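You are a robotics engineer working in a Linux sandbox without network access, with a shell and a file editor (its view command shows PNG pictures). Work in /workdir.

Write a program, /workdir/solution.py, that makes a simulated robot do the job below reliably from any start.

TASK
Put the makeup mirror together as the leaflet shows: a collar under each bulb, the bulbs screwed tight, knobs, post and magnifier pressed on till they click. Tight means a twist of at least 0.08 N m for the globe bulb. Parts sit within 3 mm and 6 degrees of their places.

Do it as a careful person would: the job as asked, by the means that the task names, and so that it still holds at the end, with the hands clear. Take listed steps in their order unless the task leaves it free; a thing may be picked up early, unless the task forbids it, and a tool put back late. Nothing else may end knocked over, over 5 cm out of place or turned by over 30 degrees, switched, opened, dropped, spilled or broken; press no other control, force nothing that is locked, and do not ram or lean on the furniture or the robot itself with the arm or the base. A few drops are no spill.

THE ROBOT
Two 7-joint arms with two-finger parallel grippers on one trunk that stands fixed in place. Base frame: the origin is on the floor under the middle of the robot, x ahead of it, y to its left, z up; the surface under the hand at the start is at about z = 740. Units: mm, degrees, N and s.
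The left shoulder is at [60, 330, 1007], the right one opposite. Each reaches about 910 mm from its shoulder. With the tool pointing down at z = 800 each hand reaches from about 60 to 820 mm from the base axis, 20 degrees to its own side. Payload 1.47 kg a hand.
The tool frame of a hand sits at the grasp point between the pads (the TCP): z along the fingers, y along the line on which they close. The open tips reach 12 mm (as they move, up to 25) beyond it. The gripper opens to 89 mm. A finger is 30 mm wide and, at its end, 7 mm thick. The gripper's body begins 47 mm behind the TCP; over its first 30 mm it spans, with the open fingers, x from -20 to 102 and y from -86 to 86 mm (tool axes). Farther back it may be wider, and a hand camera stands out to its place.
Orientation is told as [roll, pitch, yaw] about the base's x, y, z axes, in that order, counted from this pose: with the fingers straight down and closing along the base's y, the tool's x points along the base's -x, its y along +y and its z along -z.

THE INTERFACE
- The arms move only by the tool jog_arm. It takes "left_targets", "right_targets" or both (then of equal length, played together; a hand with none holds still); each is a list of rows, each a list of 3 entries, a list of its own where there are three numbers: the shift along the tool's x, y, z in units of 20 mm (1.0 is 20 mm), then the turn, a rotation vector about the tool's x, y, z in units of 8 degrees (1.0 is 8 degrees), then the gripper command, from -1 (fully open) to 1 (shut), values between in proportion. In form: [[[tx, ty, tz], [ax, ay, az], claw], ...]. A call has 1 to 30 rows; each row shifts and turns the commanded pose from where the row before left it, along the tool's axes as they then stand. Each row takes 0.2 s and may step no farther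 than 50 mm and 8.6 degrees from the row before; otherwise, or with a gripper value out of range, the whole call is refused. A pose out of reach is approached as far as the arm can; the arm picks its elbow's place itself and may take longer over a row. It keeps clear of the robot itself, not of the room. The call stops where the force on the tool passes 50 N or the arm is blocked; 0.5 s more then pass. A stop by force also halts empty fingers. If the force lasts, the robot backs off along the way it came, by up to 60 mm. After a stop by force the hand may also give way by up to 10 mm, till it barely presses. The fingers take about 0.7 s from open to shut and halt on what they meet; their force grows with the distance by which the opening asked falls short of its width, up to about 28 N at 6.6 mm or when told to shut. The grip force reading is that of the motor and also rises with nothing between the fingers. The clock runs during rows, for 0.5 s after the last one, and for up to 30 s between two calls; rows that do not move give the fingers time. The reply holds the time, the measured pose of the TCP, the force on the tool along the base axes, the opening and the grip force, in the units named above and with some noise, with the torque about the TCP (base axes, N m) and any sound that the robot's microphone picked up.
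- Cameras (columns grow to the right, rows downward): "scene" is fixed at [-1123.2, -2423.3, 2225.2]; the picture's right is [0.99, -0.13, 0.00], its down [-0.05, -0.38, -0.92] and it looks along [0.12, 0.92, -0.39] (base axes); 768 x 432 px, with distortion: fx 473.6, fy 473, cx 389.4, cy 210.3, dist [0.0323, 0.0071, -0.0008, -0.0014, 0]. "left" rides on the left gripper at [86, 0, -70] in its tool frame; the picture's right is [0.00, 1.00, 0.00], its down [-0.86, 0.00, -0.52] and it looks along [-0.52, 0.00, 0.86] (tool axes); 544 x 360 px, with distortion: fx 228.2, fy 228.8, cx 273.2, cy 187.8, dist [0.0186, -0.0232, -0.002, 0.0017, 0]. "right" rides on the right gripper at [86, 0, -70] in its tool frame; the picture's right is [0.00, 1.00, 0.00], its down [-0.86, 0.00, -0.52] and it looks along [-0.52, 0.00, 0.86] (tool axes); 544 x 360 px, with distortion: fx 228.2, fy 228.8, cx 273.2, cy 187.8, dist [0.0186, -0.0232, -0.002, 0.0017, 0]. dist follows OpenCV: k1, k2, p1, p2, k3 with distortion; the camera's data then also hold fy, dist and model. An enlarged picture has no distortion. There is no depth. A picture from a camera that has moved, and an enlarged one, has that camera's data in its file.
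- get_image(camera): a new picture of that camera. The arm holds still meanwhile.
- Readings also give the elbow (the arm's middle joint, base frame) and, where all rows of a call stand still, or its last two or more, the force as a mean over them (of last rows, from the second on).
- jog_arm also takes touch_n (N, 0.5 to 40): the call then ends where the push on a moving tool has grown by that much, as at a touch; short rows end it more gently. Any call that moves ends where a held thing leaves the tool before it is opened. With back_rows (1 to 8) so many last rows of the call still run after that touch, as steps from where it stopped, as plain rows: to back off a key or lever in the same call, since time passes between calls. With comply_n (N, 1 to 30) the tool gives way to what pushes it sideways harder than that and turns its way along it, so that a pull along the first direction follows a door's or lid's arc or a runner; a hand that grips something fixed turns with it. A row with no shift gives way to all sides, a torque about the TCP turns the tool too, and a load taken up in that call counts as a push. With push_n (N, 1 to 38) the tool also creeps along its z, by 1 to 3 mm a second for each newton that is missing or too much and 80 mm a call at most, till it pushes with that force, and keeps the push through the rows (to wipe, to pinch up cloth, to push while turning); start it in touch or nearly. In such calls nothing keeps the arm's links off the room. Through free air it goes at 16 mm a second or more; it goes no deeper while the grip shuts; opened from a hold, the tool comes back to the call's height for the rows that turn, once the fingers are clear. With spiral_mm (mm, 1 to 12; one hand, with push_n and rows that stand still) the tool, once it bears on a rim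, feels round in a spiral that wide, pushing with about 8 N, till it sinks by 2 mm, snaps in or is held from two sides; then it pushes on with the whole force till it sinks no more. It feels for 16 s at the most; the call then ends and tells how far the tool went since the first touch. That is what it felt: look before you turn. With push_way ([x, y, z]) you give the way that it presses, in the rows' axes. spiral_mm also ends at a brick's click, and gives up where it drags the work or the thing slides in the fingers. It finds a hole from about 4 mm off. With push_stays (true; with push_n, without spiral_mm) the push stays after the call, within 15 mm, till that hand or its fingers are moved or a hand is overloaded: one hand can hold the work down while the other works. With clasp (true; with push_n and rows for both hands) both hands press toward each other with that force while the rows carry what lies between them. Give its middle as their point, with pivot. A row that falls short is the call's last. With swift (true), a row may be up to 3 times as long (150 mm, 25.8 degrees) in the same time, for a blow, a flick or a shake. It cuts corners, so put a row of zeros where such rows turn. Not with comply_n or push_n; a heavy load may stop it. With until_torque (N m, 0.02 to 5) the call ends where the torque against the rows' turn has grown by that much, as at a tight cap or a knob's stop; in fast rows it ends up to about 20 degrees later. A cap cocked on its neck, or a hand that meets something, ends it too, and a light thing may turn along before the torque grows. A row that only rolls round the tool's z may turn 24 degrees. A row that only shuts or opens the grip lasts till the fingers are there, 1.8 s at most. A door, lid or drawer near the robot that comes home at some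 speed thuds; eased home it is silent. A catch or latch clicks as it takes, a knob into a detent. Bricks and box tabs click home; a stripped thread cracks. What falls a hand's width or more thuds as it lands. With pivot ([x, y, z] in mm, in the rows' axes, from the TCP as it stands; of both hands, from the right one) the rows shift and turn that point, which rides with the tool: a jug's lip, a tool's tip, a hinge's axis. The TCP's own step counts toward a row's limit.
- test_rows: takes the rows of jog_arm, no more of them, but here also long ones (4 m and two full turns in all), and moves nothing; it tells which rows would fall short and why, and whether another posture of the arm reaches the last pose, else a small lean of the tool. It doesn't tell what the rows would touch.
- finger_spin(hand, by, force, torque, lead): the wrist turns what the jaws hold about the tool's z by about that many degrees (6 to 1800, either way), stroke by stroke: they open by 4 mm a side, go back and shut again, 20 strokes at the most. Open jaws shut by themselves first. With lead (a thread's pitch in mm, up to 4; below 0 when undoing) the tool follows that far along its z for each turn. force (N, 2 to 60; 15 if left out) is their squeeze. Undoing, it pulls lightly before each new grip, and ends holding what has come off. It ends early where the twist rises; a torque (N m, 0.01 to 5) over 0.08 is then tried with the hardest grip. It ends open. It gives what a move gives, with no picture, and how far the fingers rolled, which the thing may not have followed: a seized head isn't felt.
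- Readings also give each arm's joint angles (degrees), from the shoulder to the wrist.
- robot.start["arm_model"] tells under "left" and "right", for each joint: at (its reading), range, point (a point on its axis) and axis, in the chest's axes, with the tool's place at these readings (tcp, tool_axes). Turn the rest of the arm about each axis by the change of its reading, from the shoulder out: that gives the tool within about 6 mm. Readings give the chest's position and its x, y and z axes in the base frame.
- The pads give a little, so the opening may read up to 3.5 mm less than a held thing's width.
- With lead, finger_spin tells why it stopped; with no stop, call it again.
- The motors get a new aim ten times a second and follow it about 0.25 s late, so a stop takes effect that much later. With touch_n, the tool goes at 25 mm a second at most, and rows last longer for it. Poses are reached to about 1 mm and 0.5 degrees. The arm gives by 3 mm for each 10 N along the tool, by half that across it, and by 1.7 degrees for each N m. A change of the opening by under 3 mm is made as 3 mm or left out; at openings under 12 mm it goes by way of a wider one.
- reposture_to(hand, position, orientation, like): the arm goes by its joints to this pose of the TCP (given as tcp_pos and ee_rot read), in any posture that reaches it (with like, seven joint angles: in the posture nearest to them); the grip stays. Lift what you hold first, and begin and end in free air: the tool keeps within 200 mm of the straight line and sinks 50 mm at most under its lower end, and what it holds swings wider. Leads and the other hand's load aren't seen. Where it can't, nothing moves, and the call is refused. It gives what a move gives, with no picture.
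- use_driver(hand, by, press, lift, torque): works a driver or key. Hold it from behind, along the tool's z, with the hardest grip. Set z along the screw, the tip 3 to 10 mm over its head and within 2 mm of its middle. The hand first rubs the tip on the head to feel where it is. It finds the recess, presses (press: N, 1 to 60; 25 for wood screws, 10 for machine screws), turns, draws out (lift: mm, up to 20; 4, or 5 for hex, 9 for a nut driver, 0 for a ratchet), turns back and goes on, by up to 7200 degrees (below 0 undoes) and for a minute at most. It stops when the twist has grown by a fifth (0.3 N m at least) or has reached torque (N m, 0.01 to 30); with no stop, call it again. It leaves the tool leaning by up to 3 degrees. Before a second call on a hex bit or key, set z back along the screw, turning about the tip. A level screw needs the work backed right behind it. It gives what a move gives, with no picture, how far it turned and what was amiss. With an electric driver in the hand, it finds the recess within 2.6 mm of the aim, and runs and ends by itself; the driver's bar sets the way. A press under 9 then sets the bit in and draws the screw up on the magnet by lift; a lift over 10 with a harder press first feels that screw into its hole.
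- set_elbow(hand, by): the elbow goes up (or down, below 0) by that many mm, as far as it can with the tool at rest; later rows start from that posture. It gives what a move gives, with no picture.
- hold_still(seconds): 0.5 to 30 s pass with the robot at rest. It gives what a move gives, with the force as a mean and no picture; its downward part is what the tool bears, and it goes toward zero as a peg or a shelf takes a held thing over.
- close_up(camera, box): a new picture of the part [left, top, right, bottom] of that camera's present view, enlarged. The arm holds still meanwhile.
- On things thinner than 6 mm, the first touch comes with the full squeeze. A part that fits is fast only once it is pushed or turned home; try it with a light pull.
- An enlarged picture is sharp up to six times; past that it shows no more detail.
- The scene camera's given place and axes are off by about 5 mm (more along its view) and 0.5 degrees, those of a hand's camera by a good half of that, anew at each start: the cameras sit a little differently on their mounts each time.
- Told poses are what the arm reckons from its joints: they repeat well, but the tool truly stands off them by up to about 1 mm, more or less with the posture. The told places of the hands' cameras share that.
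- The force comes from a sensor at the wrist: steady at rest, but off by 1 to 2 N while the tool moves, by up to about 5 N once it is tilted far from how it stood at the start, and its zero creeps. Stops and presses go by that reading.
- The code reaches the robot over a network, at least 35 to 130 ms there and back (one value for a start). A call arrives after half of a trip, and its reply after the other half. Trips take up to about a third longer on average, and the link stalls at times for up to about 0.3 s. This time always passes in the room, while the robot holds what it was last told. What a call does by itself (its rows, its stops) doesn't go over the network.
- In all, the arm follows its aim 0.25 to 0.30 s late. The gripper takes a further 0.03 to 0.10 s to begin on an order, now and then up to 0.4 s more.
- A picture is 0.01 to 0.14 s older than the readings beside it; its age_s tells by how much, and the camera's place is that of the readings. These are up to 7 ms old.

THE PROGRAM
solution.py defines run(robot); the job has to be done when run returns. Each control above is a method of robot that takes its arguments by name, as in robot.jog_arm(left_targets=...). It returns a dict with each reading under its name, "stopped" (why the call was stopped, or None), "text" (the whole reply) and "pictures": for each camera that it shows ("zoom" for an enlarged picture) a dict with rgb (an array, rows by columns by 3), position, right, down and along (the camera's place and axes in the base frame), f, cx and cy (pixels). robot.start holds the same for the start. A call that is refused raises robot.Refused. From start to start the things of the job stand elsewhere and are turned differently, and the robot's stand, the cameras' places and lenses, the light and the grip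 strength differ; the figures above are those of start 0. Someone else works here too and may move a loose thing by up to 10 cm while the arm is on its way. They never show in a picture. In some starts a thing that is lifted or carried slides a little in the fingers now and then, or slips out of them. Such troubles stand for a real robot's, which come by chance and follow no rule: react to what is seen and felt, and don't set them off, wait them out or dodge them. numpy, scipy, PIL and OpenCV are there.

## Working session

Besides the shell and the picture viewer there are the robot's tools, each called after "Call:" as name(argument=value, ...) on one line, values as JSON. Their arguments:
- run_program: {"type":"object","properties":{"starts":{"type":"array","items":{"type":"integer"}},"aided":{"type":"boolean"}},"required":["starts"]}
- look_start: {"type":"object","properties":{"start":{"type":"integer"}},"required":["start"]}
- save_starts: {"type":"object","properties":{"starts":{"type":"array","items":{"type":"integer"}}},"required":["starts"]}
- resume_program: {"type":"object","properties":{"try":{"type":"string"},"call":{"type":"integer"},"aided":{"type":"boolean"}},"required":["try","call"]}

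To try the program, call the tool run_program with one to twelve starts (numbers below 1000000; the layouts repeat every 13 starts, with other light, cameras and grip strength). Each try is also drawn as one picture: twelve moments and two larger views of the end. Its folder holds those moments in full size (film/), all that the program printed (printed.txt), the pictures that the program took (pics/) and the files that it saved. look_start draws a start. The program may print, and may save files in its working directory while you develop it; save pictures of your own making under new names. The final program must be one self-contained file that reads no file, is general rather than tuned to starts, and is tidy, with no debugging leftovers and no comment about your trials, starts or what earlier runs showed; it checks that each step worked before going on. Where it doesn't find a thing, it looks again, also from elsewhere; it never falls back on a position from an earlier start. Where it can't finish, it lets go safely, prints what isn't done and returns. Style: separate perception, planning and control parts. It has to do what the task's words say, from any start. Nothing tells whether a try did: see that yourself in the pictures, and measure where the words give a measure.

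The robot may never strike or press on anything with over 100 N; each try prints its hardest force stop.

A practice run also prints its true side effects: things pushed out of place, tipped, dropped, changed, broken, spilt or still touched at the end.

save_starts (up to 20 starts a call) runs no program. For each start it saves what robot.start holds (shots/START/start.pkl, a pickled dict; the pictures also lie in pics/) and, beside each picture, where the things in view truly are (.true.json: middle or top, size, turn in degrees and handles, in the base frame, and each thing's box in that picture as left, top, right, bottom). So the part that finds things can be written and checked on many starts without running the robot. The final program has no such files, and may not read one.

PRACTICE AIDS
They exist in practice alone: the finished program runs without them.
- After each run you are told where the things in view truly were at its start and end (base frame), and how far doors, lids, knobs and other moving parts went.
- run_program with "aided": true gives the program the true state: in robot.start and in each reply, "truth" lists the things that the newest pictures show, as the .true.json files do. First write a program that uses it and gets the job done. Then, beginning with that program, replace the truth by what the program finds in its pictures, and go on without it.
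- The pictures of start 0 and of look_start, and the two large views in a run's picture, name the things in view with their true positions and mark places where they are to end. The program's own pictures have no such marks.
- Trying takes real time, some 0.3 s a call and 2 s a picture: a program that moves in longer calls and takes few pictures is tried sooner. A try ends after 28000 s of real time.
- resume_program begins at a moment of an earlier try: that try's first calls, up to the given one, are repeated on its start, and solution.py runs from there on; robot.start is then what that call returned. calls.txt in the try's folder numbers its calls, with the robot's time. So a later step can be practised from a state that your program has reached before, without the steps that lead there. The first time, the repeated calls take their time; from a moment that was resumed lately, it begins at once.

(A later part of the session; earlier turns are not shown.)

```bash
cd /workdir; ls; wc -l dev/src/*; cat dev/src/00_head.py dev/src/01_dbg.py dev/src/10_shapes.py dev/src/12_hand.py
```

```text
dev
pics
runs
shots
solution.py
start0
   113 dev/src/00_head.py
     6 dev/src/01_dbg.py
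   142 dev/src/10_shapes.py
    31 dev/src/12_hand.py
    82 dev/src/14_things.py
   268 dev/src/20_view.py
   146 dev/src/22_survey.py
   256 dev/src/24_scene.py
    62 dev/src/30_kinematics.py
    59 dev/src/32_space.py
   355 dev/src/34_planner.py
   220 dev/src/40_arm.py
   377 dev/src/42_job.py
  2117 total
"""Put the makeup mirror together: collars, knobs, post, magnifier, bulbs.

The file has four parts: the geometry of the things and of the hand, the
perception, the planning, and the control that carries the plans out.
Lengths are in mm, angles in degrees, forces in N, torques in N m.
"""
import math
from collections import Counter
from contextlib import contextmanager, suppress
from copy import copy
from dataclasses import dataclass, replace
from functools import cached_property, lru_cache
from itertools import islice, permutations, product

import cv2
import numpy as np
from scipy import ndimage
from scipy.spatial.transform import Rotation

UP = np.array([0., 0., 1.])
TOOL_DOWN = np.diag([-1., 1., -1.])
HANDS = ('left', 'right')


def unit(v):
    v = np.asarray(v, float)
    return v / np.maximum(np.linalg.norm(v, axis=-1, keepdims=True), 1e-12)


def turn(axis, degrees):
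    return Rotation.from_rotvec(unit(axis) * math.radians(degrees)).as_matrix()


def angle(a, b):
    return math.degrees(math.acos(np.clip(unit(a) @ unit(b), -1, 1)))


def swing(a, b):
    """The smallest rotation that takes direction a to direction b."""
    axis = np.cross(a, b)
    return turn(axis if np.linalg.norm(axis) > 1e-9 else np.cross(a, [0.6, 0.8, 0.]), angle(a, b))


def about(axis, radians):
    """Rotation matrices about the base axis with this index, one for each angle."""
    i, j = (axis + 1) % 3, (axis + 2) % 3
    R = np.zeros(np.shape(radians) + (3, 3))
    R[..., axis, axis] = 1
    R[..., i, i] = R[..., j, j] = np.cos(radians)
    R[..., j, i] = np.sin(radians)
    R[..., i, j] = -R[..., j, i]
    return R


def rotate(R, v):
    return (R @ np.asarray(v, float)[..., None])[..., 0]


def back(R):
    return np.swapaxes(R, -1, -2)


def batches(count, size):
    return [slice(i, i + size) for i in range(0, count, size)]


class Pose:
    """A rigid frame, or an array of them; `a @ b` chains frames and `a(points)` maps points out of a frame."""

    def __init__(self, p=(0, 0, 0), R=None):
        self.p = np.array(p, float)
        self.R = np.eye(3) if R is None else np.array(R, float)

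    @staticmethod
    def along(p, axis):
        return Pose(p, swing(UP, axis))

    @staticmethod
    def stack(poses):
        return Pose([pose.p for pose in poses], [pose.R for pose in poses])

    @staticmethod
    def spins(degrees):
        return Pose(np.zeros((len(degrees), 3)), about(2, np.radians(degrees)))

    @property
    def axis(self):
        return self.R[..., 2]

    def __getitem__(self, index):
        return Pose(self.p[index], self.R[index])

    def __call__(self, points):
        return np.asarray(points, float) @ back(self.R) + (self.p if self.p.ndim == 1 else self.p[..., None, :])

    def __matmul__(self, other):
        return Pose(rotate(self.R, other.p) + self.p, self.R @ other.R)

    def inverse(self):
        return Pose(-rotate(back(self.R), self.p), back(self.R))

    def shifted(self, by):
        return Pose(self.p + by, self.R)

    def turned(self, R, centre):
        return Pose(centre + R @ (self.p - centre), R @ self.R)

    def gap(self, other):
        """The distance and the angle to another frame."""
        cosine = ((self.R * other.R).sum((-1, -2)) - 1) / 2
        return np.linalg.norm(self.p - other.p, axis=-1), np.degrees(np.arccos(np.clip(cosine, -1, 1)))


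import time, pickle, os  # DBG
np.set_printoptions(precision=2, suppress=True, linewidth=200)  # DBG
_T0 = time.time()  # DBG
QUIET = False  # DBG
def note(*a):  # DBG
    if not QUIET: open('log.txt', 'a').write('[%4.0f] ' % (time.time() - _T0) + ' '.join('%.2f' % x if isinstance(x, float) else str(x) for x in a) + '\n')  # DBG
# ------------------------------------------------------------------ geometry

class Turned:
    """A solid of revolution about z, given by its section (radius, height), counter-clockwise."""
    CELL = 0.1

    def __init__(self, section, smooth=()):
        self.section = np.array(section, float)
        self.radius = self.section[:, 0].max()
        self.low, self.high = self.section[:, 1].min(), self.section[:, 1].max()
        self.middle = np.array([0, 0, (self.low + self.high) / 2])
        self.run = np.roll(self.section, -1, 0) - self.section
        self.normals = unit(self.run[:, ::-1] * [1, -1])
        self.smooth = smooth
        corners = np.round((self.section - [0, self.low]) / self.CELL).astype(np.int32)
        solid = cv2.fillPoly(np.zeros(corners.max(0)[::-1] + 2, np.uint8), [corners], 1)
        solid = np.hstack([solid[:, :0:-1], solid])
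        self.solid = ndimage.binary_erosion(solid, iterations=2)[:, solid.shape[1] // 2:]

    def contains(self, points):
        row = np.round((points[..., 2] - self.low) / self.CELL).astype(int)
        col = np.round(np.hypot(points[..., 0], points[..., 1]) / self.CELL).astype(int)
        return self.solid[np.clip(row, 0, len(self.solid) - 1), np.minimum(col, self.solid.shape[1] - 1)]

    def hides(self, points, eye):
        """Whether the solid stands between each of the points and the eye."""
        rays = unit(eye - points)
        size = math.hypot(self.radius, (self.high - self.low) / 2)
        nearest = ((self.middle - points) * rays).sum(1)
        steps = np.maximum(nearest[:, None] + np.linspace(-size, size, int(3 * size)), 0)
        return self.contains(points[:, None] + steps[..., None] * rays[:, None]).any(1)

    def contour(self, eye, spacing):
        """Points and tangents of the rims and limbs that an eye sees."""
        reach, bearing = math.hypot(eye[0], eye[1]), math.atan2(eye[1], eye[0])
        points, tangents = [], []
        for i, (r, h) in enumerate(self.section):
            if r > 0:
                a = bearing + np.linspace(0, 2 * np.pi, max(12, int(2 * np.pi * r / spacing)), endpoint=False)
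                front = [nr * (reach * np.cos(a - bearing) - r) + nh * (eye[2] - h) > 0
                         for nr, nh in self.normals[[i - 1, i]]]
                a = a[front[0] ^ front[1] if i in self.smooth else front[0] | front[1]]
                points.append(np.c_[r * np.cos(a), r * np.sin(a), np.full(len(a), h)])
                tangents.append(np.c_[-np.sin(a), np.cos(a), np.zeros(len(a))])
            (nr, nh), (dr, dh) = self.normals[i], self.run[i]
            if nr > 0.05 and abs(r - nh * (eye[2] - h) / nr) < reach:
                count = max(1, round(math.hypot(dr, dh) / spacing))
                share = (np.arange(count) + 0.5) / count
                for side in (1, -1):
                    a = bearing + side * math.acos((r - nh * (eye[2] - h) / nr) / reach)
                    line = np.array([dr * math.cos(a), dr * math.sin(a), dh])
                    points.append([r * math.cos(a), r * math.sin(a), h] + share[:, None] * line)
                    tangents.append(np.tile(unit(line), (count, 1)))
        points, tangents = np.vstack(points), np.vstack(tangents)
        seen = ~self.hides(points, eye)
        return points[seen], tangents[seen]

    @lru_cache(maxsize=None)
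    def skin(self, spacing):
        """Points spread over the surface."""
        points = []
        for corner, run in zip(self.section, self.run):
            for r, h in corner + np.arange(0, 1, spacing / np.linalg.norm(run))[:, None] * run:
                a = np.linspace(0, 2 * np.pi, int(2 * np.pi * r / spacing) + 1, endpoint=False)
                points.append(np.c_[r * np.cos(a), r * np.sin(a), np.full(len(a), h)])
        return np.vstack(points)


class Wires:
    """Straight edges, each given by its two ends."""

    def __init__(self, segments):
        self.segments = np.array(segments, float)
        self.middle = self.segments.mean((0, 1))
        self.radius = np.linalg.norm(self.segments - self.middle, axis=-1).max()

    def contour(self, eye, spacing):
        points, tangents = [], []
        for a, b in self.segments:
            count = max(2, int(min(np.linalg.norm(b - a), 60) / spacing))
            points.append(a + (b - a) * ((np.arange(count) + 0.5) / count)[:, None])
            tangents.append(np.tile(unit(b - a), (count, 1)))
        return np.vstack(points), np.vstack(tangents)


class Box:
    """A block between two corners."""

    def __init__(self, a, b):
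        self.low, self.high = np.minimum(a, b).astype(float), np.maximum(a, b).astype(float)

    @staticmethod
    def slab(length, width, depth):
        """A block that hangs below the origin."""
        return Box([-length / 2, -width / 2, -depth], [length / 2, width / 2, 0])

    def contour(self, eye, spacing):
        """The edges of the faces that an eye sees."""
        ends, facing = np.array([self.low, self.high]), np.array([eye < self.low, eye > self.high])
        edges = []
        for i, j in (1, 2), (0, 2), (0, 1):
            for a, b in np.ndindex(2, 2):
                edge = ends.copy()
                edge[:, i], edge[:, j] = ends[a, i], ends[b, j]
                if facing[a, i] or facing[b, j]:
                    edges.append(edge)
        return Wires(edges).contour(eye, spacing)

    def covers(self, points, margin=0.):
        return ((points[..., :2] >= self.low[:2] - margin) & (points[..., :2] <= self.high[:2] + margin)).all(-1)

    def hides(self, points, eye):
        rays = points - eye
        rays = np.where(np.abs(rays) < 1e-9, 1e-9, rays)
        a, b = (self.low - eye) / rays, (self.high - eye) / rays
        enter, leave = np.minimum(a, b).max(-1), np.maximum(a, b).min(-1)
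        return (enter < leave) & (enter < 0.99)

    def skin(self, spacing, faces=1):
        """Points spread over the surface, or with faces=2 along the edges."""
        ticks = [np.linspace(a, b, math.ceil((b - a) / spacing) + 1) for a, b in zip(self.low, self.high)]
        points = np.stack(np.meshgrid(*ticks), -1).reshape(-1, 3)
        return points[((points == self.low) | (points == self.high)).sum(1) >= faces]


class Group:
    """Shapes that stand at fixed offsets from one another."""

    def __init__(self, members):
        self.members = [(shape, np.array(offset, float)) for shape, offset in members]

    def contour(self, eye, spacing):
        found = [(shape.contour(eye - offset, spacing), offset) for shape, offset in self.members]
        return np.vstack([c[0] + offset for c, offset in found]), np.vstack([c[1] for c, _ in found])


def ring(radius, height=0., sides=36):
    a = np.linspace(0, 2 * np.pi, sides + 1)
    corners = np.c_[radius * np.cos(a), radius * np.sin(a), np.full(sides + 1, height)]
    return Wires(np.stack([corners[:-1], corners[1:]], 1))


OPEN = 89.
HAND_BODY = [Box([-22, -52, -80], [26, 52, -46]), Box([-38, -52, -155], [38, 52, -80]),
             Box([-56, -19, -122], [-30, 19, -78]), Box([-42, -42, -280], [42, 42, -155]),
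             Box([38, -12, -132], [95, 12, -92]), Box([78, -15, -96], [108, 15, -64])]


def tip_depth(opening):
    """How far the finger tips reach beyond the tool point."""
    return np.interp(opening, [0, 8, 27, 36, 44, 53, 67, 89], [24.4, 25.3, 25.1, 24.6, 23.7, 22.5, 19.7, 12.5])


def finger_boxes(opening):
    """Boxes (tool axes) that cover the tips, the fingers and their links, in pairs."""
    half, tip = opening / 2, tip_depth(opening)
    right = [([-15, half - 0.5, tip - 43], [16, half + 8, tip + 0.5]),
             ([-11, half, tip - 60], [12, half + 14, tip - 9]),
             ([-19, half - 4, tip - 100], [19, half + 30, tip - 38])]
    return [Box(*np.array(corners) * [1, side, 1]) for corners in right for side in (1, -1)]


@lru_cache(maxsize=None)
def hand_points(opening):
    """Points that outline the hand: the corners of the tips, the fingers, and the rest."""
    boxes = finger_boxes(opening)
    knuckles = Box([-19, -opening / 2 - 50, -85], [19, opening / 2 + 50, tip_depth(opening) - 62])
    corners = np.vstack([box.skin(100) for box in boxes[:2]])
    fingers = np.vstack([box.skin(4.5, faces=2) for box in boxes[:4]])
    rest = np.vstack([box.skin(17) for box in boxes[4:] + [knuckles] + HAND_BODY])
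    return corners, fingers[fingers[:, 2] > tip_depth(opening) - 42], rest
```

```bash
cd /workdir; cat dev/src/14_things.py dev/src/20_view.py
```

```text
FINGER_EDGES = Wires([np.array(edge) * [1, side, 1] for side in (1, -1) for edge in (
    [(-10.7, 44.45, 10.9), (13.3, 44.45, 10.9)], [(-14.2, 44.45, 6.9), (-14.2, 44.45, -13.1)],
    [(16.3, 47.45, 9.8), (16.3, 50.45, 9.8)], [(16.3, 51.45, 7.8), (16.3, 51.45, -4.2)])])

COLLAR = Turned([(12.7, 0), (17.2, 0), (18, 0.8), (18, 12.2), (17.2, 13), (12.7, 13), (11.2, 11.5), (11.2, 1.5)])
KNOB = Turned([(0, 0), (11.9, 0), (11.9, 15.1), (11.1, 15.9), (0, 15.9)])
POST = Turned([(0, 0), (5.85, 0), (5.85, 10), (8.85, 10), (8.85, 26), (3.85, 26), (3.85, 33), (2.9, 34), (0, 34)])
MAGNIFIER = Turned([(0, 0), (16, 0), (16, 9.8), (26, 9.8), (27, 10.8), (27, 19), (26, 20), (24.2, 20), (0, 20)],
                   smooth=(2, 3, 4, 5, 6))
BULB = Turned([(0, 0), (3.5, 0), (6, 2), (6, 15), (9.2, 16), (13.1, 24.8), (17.2, 28.8), (20, 35), (20, 46.6),
               (17, 53.7), (12, 58.4), (5.5, 60.8), (0, 61.3)], smooth=(1, 2, 4, 5, 6, 7, 8, 9, 10, 11))
SOCKET = Turned([(7.2, 1), (8.2, 0), (11, 0), (11, 13), (10, 14), (8.6, 14), (7.2, 12.6)], smooth=(0, 1))
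SHAFT = Turned([(0, 0), (3, 0), (3, 9.1), (2.1, 10), (0, 10)])

TABLE_Z, MAT_Z, HOLDER_Z, TRAY_Z, FACE_Z = 740., 749., 763., 767., 775.
MAT, TRAY, HOLDER = Box.slab(784, 336, 9), Box.slab(200, 132, 18), Box.slab(36, 36, 14)
FRAME, GLASS = Box.slab(304, 260, 26), Box([-88, -62, -1], [88, 118, 0])
SOCKETS = [(x, y, 0) for x in (-120, 120) for y in (-82, 0, 82)]
SHAFTS = [(-62, -102, 0), (62, -102, 0)]
POST_HOLE = (0, -96, 0)
FITTINGS = [(SOCKET, at) for at in SOCKETS] + [(SHAFT, at) for at in SHAFTS]
HOLE = ring(7)
BULB_LEAD, BULB_TURNS, TIGHT = 2.5, 6, 0.08     # the thread's pitch, the most turns to give, the twist asked for


@dataclass(eq=False)
class Kind:
    """One sort of part. Its shape stands on the origin, the way it sits in the finished mirror."""
    name: str
    shape: Turned
    waist: float    # the height at which it is gripped
    width: float    # its width there
    depths: list    # how far beyond the waist the finger tips may reach, the firmest grip first
    rests: list     # how it rests on a flat top: (tilt, height of the waist)
    perches: list   # the same for the other ways in which it may be found
    seats: list     # its places in the mirror's frame
    meets: float    # how far above its place it first meets the mirror
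    holds: float    # how far above its place it may be let go


COLLARS = Kind('collar', COLLAR, 6.5, 36, [4.2, 2.5, 1, -0.3], [(0, 6.5), (90, 18)], [(30, 15)], SOCKETS, 14, 4)
KNOBS = Kind('knob', KNOB, 8, 24, [5.7, 4, 2, 0], [(0, 8), (90, 12)], [(25, 12)], SHAFTS, 10, 4)
POSTS = Kind('post', POST, 18, 18, [5.7, 4, 2.4, 1.2, 0], [(0, 18), (90, 9)], [(0, 22)],
             [np.add(POST_HOLE, (0, 0, -10))], 10, 5)
MAGNIFIERS = Kind('magnifier', MAGNIFIER, 15, 54, [9, 6, 3], [(0, 15)], [(25, 19)],
                  [np.add(POST_HOLE, (0, 0, 16))], 8, 4)
BULBS = Kind('bulb', BULB, 41, 40, [11, 7, 4], [(70, 20), (90, 20)], [(0, 27), (0, 41)],
             np.add(SOCKETS, (0, 0, 0.5)), 13.5, 10)
LEAFLET_ORDER = [COLLARS, KNOBS, POSTS, MAGNIFIERS, BULBS]


@dataclass(eq=False)
class Thing:
    kind: Kind
    pose: Pose

    @property
    def waist(self):
        return self.pose([0, 0, self.kind.waist])


@dataclass(eq=False)
class Seat:
    """One place in the mirror, the part that stands in it, and whether that part is fast."""
    kind: Kind
    at: np.ndarray
    below: object = None    # the seat that has to be finished first
    thing: Thing = None
    done: bool = False
    setbacks: int = 0


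def resting(kind, waist, axis):
    """The pose of a part from the place of its waist and the direction of its axis."""
    return Pose.along(waist - kind.waist * unit(axis), axis)


def leaning(tilt, heading):
    """The direction that leans from the vertical by `tilt` toward `heading`."""
    return turn(UP, heading) @ turn([0, 1, 0], tilt) @ UP


# ---------------------------------------------------------------- perception

NARROWING = (2, 1.4, 1, .6, .4, .3)     # how far from a contour its edges are sought, round after round


class View:
    """A picture together with the place of the camera and of the hand that took it."""

    def __init__(self, picture, told_mount, mount, opening, hand=None):
        self.hand = hand
        self.tool = camera_pose(picture) @ told_mount.inverse()
        self.camera = self.tool @ mount
        self.opening = opening
        self.rgb = picture['rgb']
        self.height, self.width = self.rgb.shape[:2]
        self.focal = np.array([picture['f'], picture.get('fy', picture['f'])])
        self.centre = np.array([picture['cx'], picture['cy']])
        self.dist = np.array(picture.get('dist', np.zeros(5)), float)
        self.tone = cv2.GaussianBlur(np.log(self.rgb.astype(np.float32) + 30), (0, 0), 1.1)
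        self.slopes = [cv2.Sobel(self.tone, -1, dx, 1 - dx, scale=1 / 8) for dx in (1, 0)]

    def project(self, points):
        local = (np.asarray(points, float) - self.camera.p) @ self.camera.R
        flat = local[..., :2] / np.maximum(local[..., 2:], 1e-3)
        if self.dist.any():
            k1, k2, p1, p2, k3 = self.dist
            x, y = flat[..., 0], flat[..., 1]
            r2 = np.minimum(x * x + y * y, 2.5)
            gain = 1 + r2 * (k1 + r2 * (k2 + r2 * k3))
            flat = np.stack([x * gain + 2 * p1 * x * y + p2 * (r2 + 2 * x * x),
                             y * gain + 2 * p2 * x * y + p1 * (r2 + 2 * y * y)], -1)
        return flat * self.focal + self.centre

    def placed(self, tool, mount, opening):
        """The same picture and lens with the hand somewhere else."""
        view = copy(self)
        view.tool, view.camera, view.opening = tool, tool @ mount, opening
        return view

    def on_plane(self, pixel, point, normal):
        """The point of a plane that a pixel shows; the normal is on the camera's side."""
        flat = cv2.undistortPoints(np.reshape((pixel - self.centre) / self.focal, (1, 1, 2)), np.eye(3), self.dist)
        ray = self.camera.R @ [*flat.ravel(), 1]
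        return self.camera.p + ray * ((point - self.camera.p) @ normal) / min(ray @ normal, -1e-3)

    def scale(self, points):
        """Pixels per mm at these points."""
        return self.focal[0] / np.maximum((points - self.camera.p) @ self.camera.axis, 1)

    def inside(self, pixels, margin=2):
        return ((pixels > margin) & (pixels < [self.width - 1 - margin, self.height - 1 - margin])).all(-1)

    def behind_fingers(self, points):
        to_tool = self.tool.inverse()
        points, eye = to_tool(points), to_tool(self.camera.p)
        return np.any([box.hides(points, eye) for box in finger_boxes(self.opening)], 0)

    @cached_property
    def unmasked(self):
        """The pixels that look past the fingers."""
        flat = (np.stack(np.indices((self.width, self.height)), -1).swapaxes(0, 1) - self.centre) / self.focal
        hidden = self.behind_fingers(self.camera(np.dstack([flat, np.ones(flat.shape[:2])]) * 300))
        free = ~ndimage.binary_dilation(hidden, iterations=4)
        free[[0, -1]], free[:, [0, -1]] = False, False
        return free.astype(np.float32)

    def open_at(self, pixels):
        return sample(self.unmasked, pixels) > 0.99

    def edge_strength(self, pixels, normals):
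        """How fast the colour changes across the normals, with edges that run another way played down."""
        du, dv = (sample(s, pixels) for s in self.slopes)
        across = ((du * normals[..., :1] + dv * normals[..., 1:]) ** 2).sum(-1)
        total = (du * du + dv * dv).sum(-1) + 1e-9
        return np.sqrt(across) * (across / total) ** 2


def camera_pose(picture):
    axes = np.array([picture['right'], picture['down'], picture['along']]).T
    return Pose(picture['position'], Rotation.from_matrix(axes).as_matrix())


def sample(image, pixels):
    """The values of an image at an array of pixels."""
    flat = np.clip(pixels, -10, 1e4).astype(np.float32).reshape(-1, 2)
    rows = np.resize(flat, (len(flat) // 256 + 1, 256, 2))
    values = cv2.remap(image, rows, None, cv2.INTER_LINEAR, borderMode=cv2.BORDER_REPLICATE)
    return values.reshape(-1, *image.shape[2:])[:len(flat)].reshape(pixels.shape[:-1] + image.shape[2:])


def saturate(strength):
    """Edge strength as a figure from 0 (grain) to 1 (a clear edge)."""
    return strength ** 2 / (strength ** 2 + 0.02 ** 2)


class Outline:
    """The contour of a shape at a pose, as far as one view shows it."""

    def __init__(self, view, shape, pose, spacing=0.8, screens=()):
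        local, tangents = shape.contour(pose.inverse()(view.camera.p), spacing)
        points, tangents = pose(local), tangents @ pose.R.T
        keep = view.inside(view.project(points))
        if shape is not FINGER_EDGES:
            keep &= ~view.behind_fingers(points)
        for other, place in screens:
            into = place.inverse()
            keep[keep] = ~other.hides(into(points[keep]), into(view.camera.p))
        self.view, self.points, self.share = view, points[keep], keep.mean() if len(keep) else 0
        self.pixels = view.project(self.points)
        self.normals = unit(view.project(self.points + 0.1 * tangents[keep]) - self.pixels)[:, ::-1] * [1, -1]

    def match(self, width):
        """For each point: how far along its normal the nearest edge lies (mm), how sure and how exact that is."""
        scale = self.view.scale(self.points)
        reach = int(2.5 * width * scale.mean()) + 2
        steps = np.arange(-reach, reach + 1.)
        strength = self.view.edge_strength(self.pixels[:, None] + steps[:, None] * self.normals[:, None],
                                           self.normals[:, None])
        before, here, after = strength[:, :-2], strength[:, 1:-1], strength[:, 2:]
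        peak = (here >= before) & (here > after)
        fraction = np.clip(0.5 * (after - before) / np.maximum(2 * here - before - after, 1e-9), -1, 1)
        offsets = (steps[1:-1] + fraction) / scale[:, None]
        spread = np.maximum(width, 0.6 / scale)
        weights = peak * saturate(here) * np.exp(-0.5 * (offsets / spread[:, None]) ** 2)
        best = np.arange(len(weights)), weights.argmax(1)
        return offsets[best], weights[best], spread

    def jacobian(self, pivot):
        """How a shift and a turn about the pivot move each point along its normal (mm)."""
        across = self.normals @ self.view.camera.R[:, :2].T
        rays = self.points - self.view.camera.p
        rays /= (rays @ self.view.camera.axis)[:, None]
        gradient = across - (across * rays).sum(1, keepdims=True) * self.view.camera.axis
        return np.hstack([gradient, np.cross(self.points - pivot, gradient)])


@dataclass
class Fit:
    pose: Pose
    score: float        # the mean agreement of the contour with the edges, from 0 to 1
    share: float = 1.   # the part of the contour that is in sight
    points: int = 1

    @property
    def evidence(self):
        """Agreement beyond chance, summed, so that a fit gains by each edge that it explains."""
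        return (self.score - 0.18) * self.points


def fit_contour(views, shape, pose, shift, tilt, widths=(1., .6, .35, .2, .2), screens=(), spacing=0.8, spin=1e-3):
    """Move a shape till its contour lies on the edges of the views.

    `shift` (mm along the base axes), `tilt` and `spin` (degrees) tell how far the given pose is trusted.
    """
    prior = np.diag(1 / np.r_[np.broadcast_to(shift, 3), np.radians([tilt, tilt, spin])] ** 2)
    prior[3:, 3:] = pose.R @ prior[3:, 3:] @ pose.R.T
    moved = np.zeros(6)
    for width in widths:
        outlines = [Outline(v, shape, pose, spacing, screens) for v in views]
        outlines = [o for o in outlines if len(o.points) > 5]
        if not outlines:
            return Fit(pose, 0, 0)
        offsets, weights, spread = np.hstack([o.match(width) for o in outlines])
        rows = np.vstack([o.jacobian(pose.p) for o in outlines])
        step, trust = np.zeros(6), weights
        for _ in range(3):
            weighted = rows * (trust / (4 * spread ** 2))[:, None]
            step = np.linalg.solve(weighted.T @ rows + prior, weighted.T @ offsets - prior @ moved)
            trust = weights / (1 + ((offsets - rows @ step) / (0.6 * spread)) ** 2)
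        moved += step
        pose = Pose(pose.p + step[:3], Rotation.from_rotvec(step[3:]).as_matrix() @ pose.R)
    return Fit(pose, np.average(weights, weights=spread ** -2), max(o.share for o in outlines), len(weights))


class Sweep:
    """Slides contours over a picture to find where they lie on its edges."""
    WAYS = 12

    def __init__(self, view, near):
        self.view = view
        self.shrink = min(1., 1.6 / view.scale(near))
        tone = cv2.resize(view.tone, None, fx=self.shrink, fy=self.shrink, interpolation=cv2.INTER_AREA)
        du, dv = (cv2.Sobel(tone, -1, dx, 1 - dx, scale=1 / 8) for dx in (1, 0))
        total = (du * du + dv * dv).sum(-1) + 1e-9
        self.maps = []
        for a in np.arange(self.WAYS) * np.pi / self.WAYS:
            across = ((du * np.cos(a) + dv * np.sin(a)) ** 2).sum(-1)
            edges = saturate(0.5 * np.sqrt(across) * (across / total) ** 3).astype(np.float32)
            self.maps.append(cv2.GaussianBlur(edges, (0, 0), 0.8))

    def best(self, shape, pose, radius, screens=(), spacing=1.6, normal=UP):
        """The pose, slid across the normal by up to about `radius`, that meets most edges."""
        outline = Outline(self.view, shape, pose, spacing, screens)
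        if len(outline.points) < 8:
            return Fit(pose, 0, 0)
        reach = int(radius * self.view.scale(pose.p) * self.shrink) + 1
        spots = np.round((outline.pixels + 0.5) * self.shrink - 0.5).astype(int)
        ways = np.round(np.arctan2(*outline.normals.T[::-1]) / np.pi * self.WAYS).astype(int) % self.WAYS
        total = np.zeros((2 * reach + 1, 2 * reach + 1), np.float32)
        for (u, v), way in zip(spots, ways):
            patch = self.maps[way][max(v - reach, 0):v + reach + 1, max(u - reach, 0):u + reach + 1]
            top, left = max(reach - v, 0), max(reach - u, 0)
            total[top:top + patch.shape[0], left:left + patch.shape[1]] += patch
        row, col = np.unravel_index(total.argmax(), total.shape)
        middle = outline.points.mean(0)
        pixel = self.view.project(middle) + np.array([col - reach, row - reach]) / self.shrink
        pose = pose.shifted(self.view.on_plane(pixel, middle, normal) - middle)
        return Fit(pose, total.max() / len(spots), outline.share, len(spots))


def locate(shape, guesses, views, radius, shift, tilt, spin=1e-3, screens=(), normal=UP, few=6):
    """The best fit of a shape that lies within `radius` of one of the guessed poses.

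    The first view picks among the guesses; all views then refine the best few.
    """
    sweep = Sweep(views[0], guesses[0].p)
    swept = [sweep.best(shape, guess, radius, screens, normal=normal) for guess in guesses]
    swept.sort(key=lambda fit: -fit.evidence)
    fits = [fit_contour(views, shape, fit.pose, shift, tilt, NARROWING, screens, 1.2, spin) for fit in swept[:few]]
    return max(fits, key=lambda fit: fit.evidence)


def find_mount(views):
    """The camera's true place on the hand, from enlarged views of the two open finger tips."""
    tool, ray = views[0].tool, unit(views[0].tool.p - views[0].camera.p)
    sweeps, fits = [Sweep(view, tool.p) for view in views], []
    for depth in range(-18, 19, 2):
        middle = np.mean([sweep.best(FINGER_EDGES, tool.shifted(depth * ray), 14, spacing=.8).pose.p
                          for sweep in sweeps], 0)
        fits.append(fit_contour(views, FINGER_EDGES, Pose(middle, tool.R), 4, .35, (2, 1.5, 1, .6, .3, .2, .15),
                                spin=.35))
    fit = max(fits, key=lambda f: f.score)
    return replace(fit, pose=fit.pose.inverse() @ views[0].camera)


def true_mount(views, socket):
    """The camera's place on the hand, tilted so that a socket stays put in views between which the hand was spun."""
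    mount = views[0].tool.inverse() @ views[0].camera
    fits = [locate(SOCKET, [socket], [view], 8, (3, 3, .05), .1) for view in views]
    rows = np.vstack([np.c_[np.eye(2), view.tool.R[:2, :2]] for view in views])
    seen = np.concatenate([fit.pose.p[:2] for fit in fits])
    solution = np.linalg.lstsq(rows, seen, rcond=None)[0]
    depth = views[0].tool.inverse()(socket(SOCKET.middle))[2]
    note('true_mount', [round(f.score, 2) for f in fits], solution, depth, rows @ solution - seen)  # DBG
    if min(fit.score for fit in fits) < 0.35 or np.abs(rows @ solution - seen).max() > 1:
        return mount
    return mount.turned(swing([*solution[2:], depth], UP), np.zeros(3))


def find_grip(kind, expected, view, trust):
    """Where a part truly sits in the hand; the view and the poses are in the hand's frame.

    A fit far from the expected pose is believed only if it is better by `trust`.
    """
    waist = expected([0, 0, kind.waist])
    ray = unit(view.camera.p - waist)

    def merit(fit):
        slide = np.linalg.norm(fit.pose([0, 0, kind.waist]) - waist)
        return fit.score - 0.002 * (slide + angle(fit.pose.axis, expected.axis))

    steady, fits = fit_contour([view], kind.shape, expected, (.7, 1, .5), 1.5, (1.5, 1, .6, .4, .3, .3)), []
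    for tilt in range(-48, 49, 8):
        guesses = [expected.turned(turn([0, 1, 0], tilt), waist).shifted(depth * ray) for depth in range(-9, 10, 3)]
        fits.append(locate(kind.shape, guesses, [view], 14, (4, 1, 4), 6, normal=ray, few=1))
    slipped = max((fit for fit in fits if fit.evidence > steady.evidence), key=merit, default=steady)
    note('  grip', kind.name, steady.score, steady.pose.p - expected.p, angle(steady.pose.axis, expected.axis), 'loose', slipped.score, slipped.pose.p - expected.p, angle(slipped.pose.axis, expected.axis), 'SLIP' * bool(merit(slipped) > merit(steady) + trust))  # DBG
    return slipped if merit(slipped) > merit(steady) + trust else steady
```

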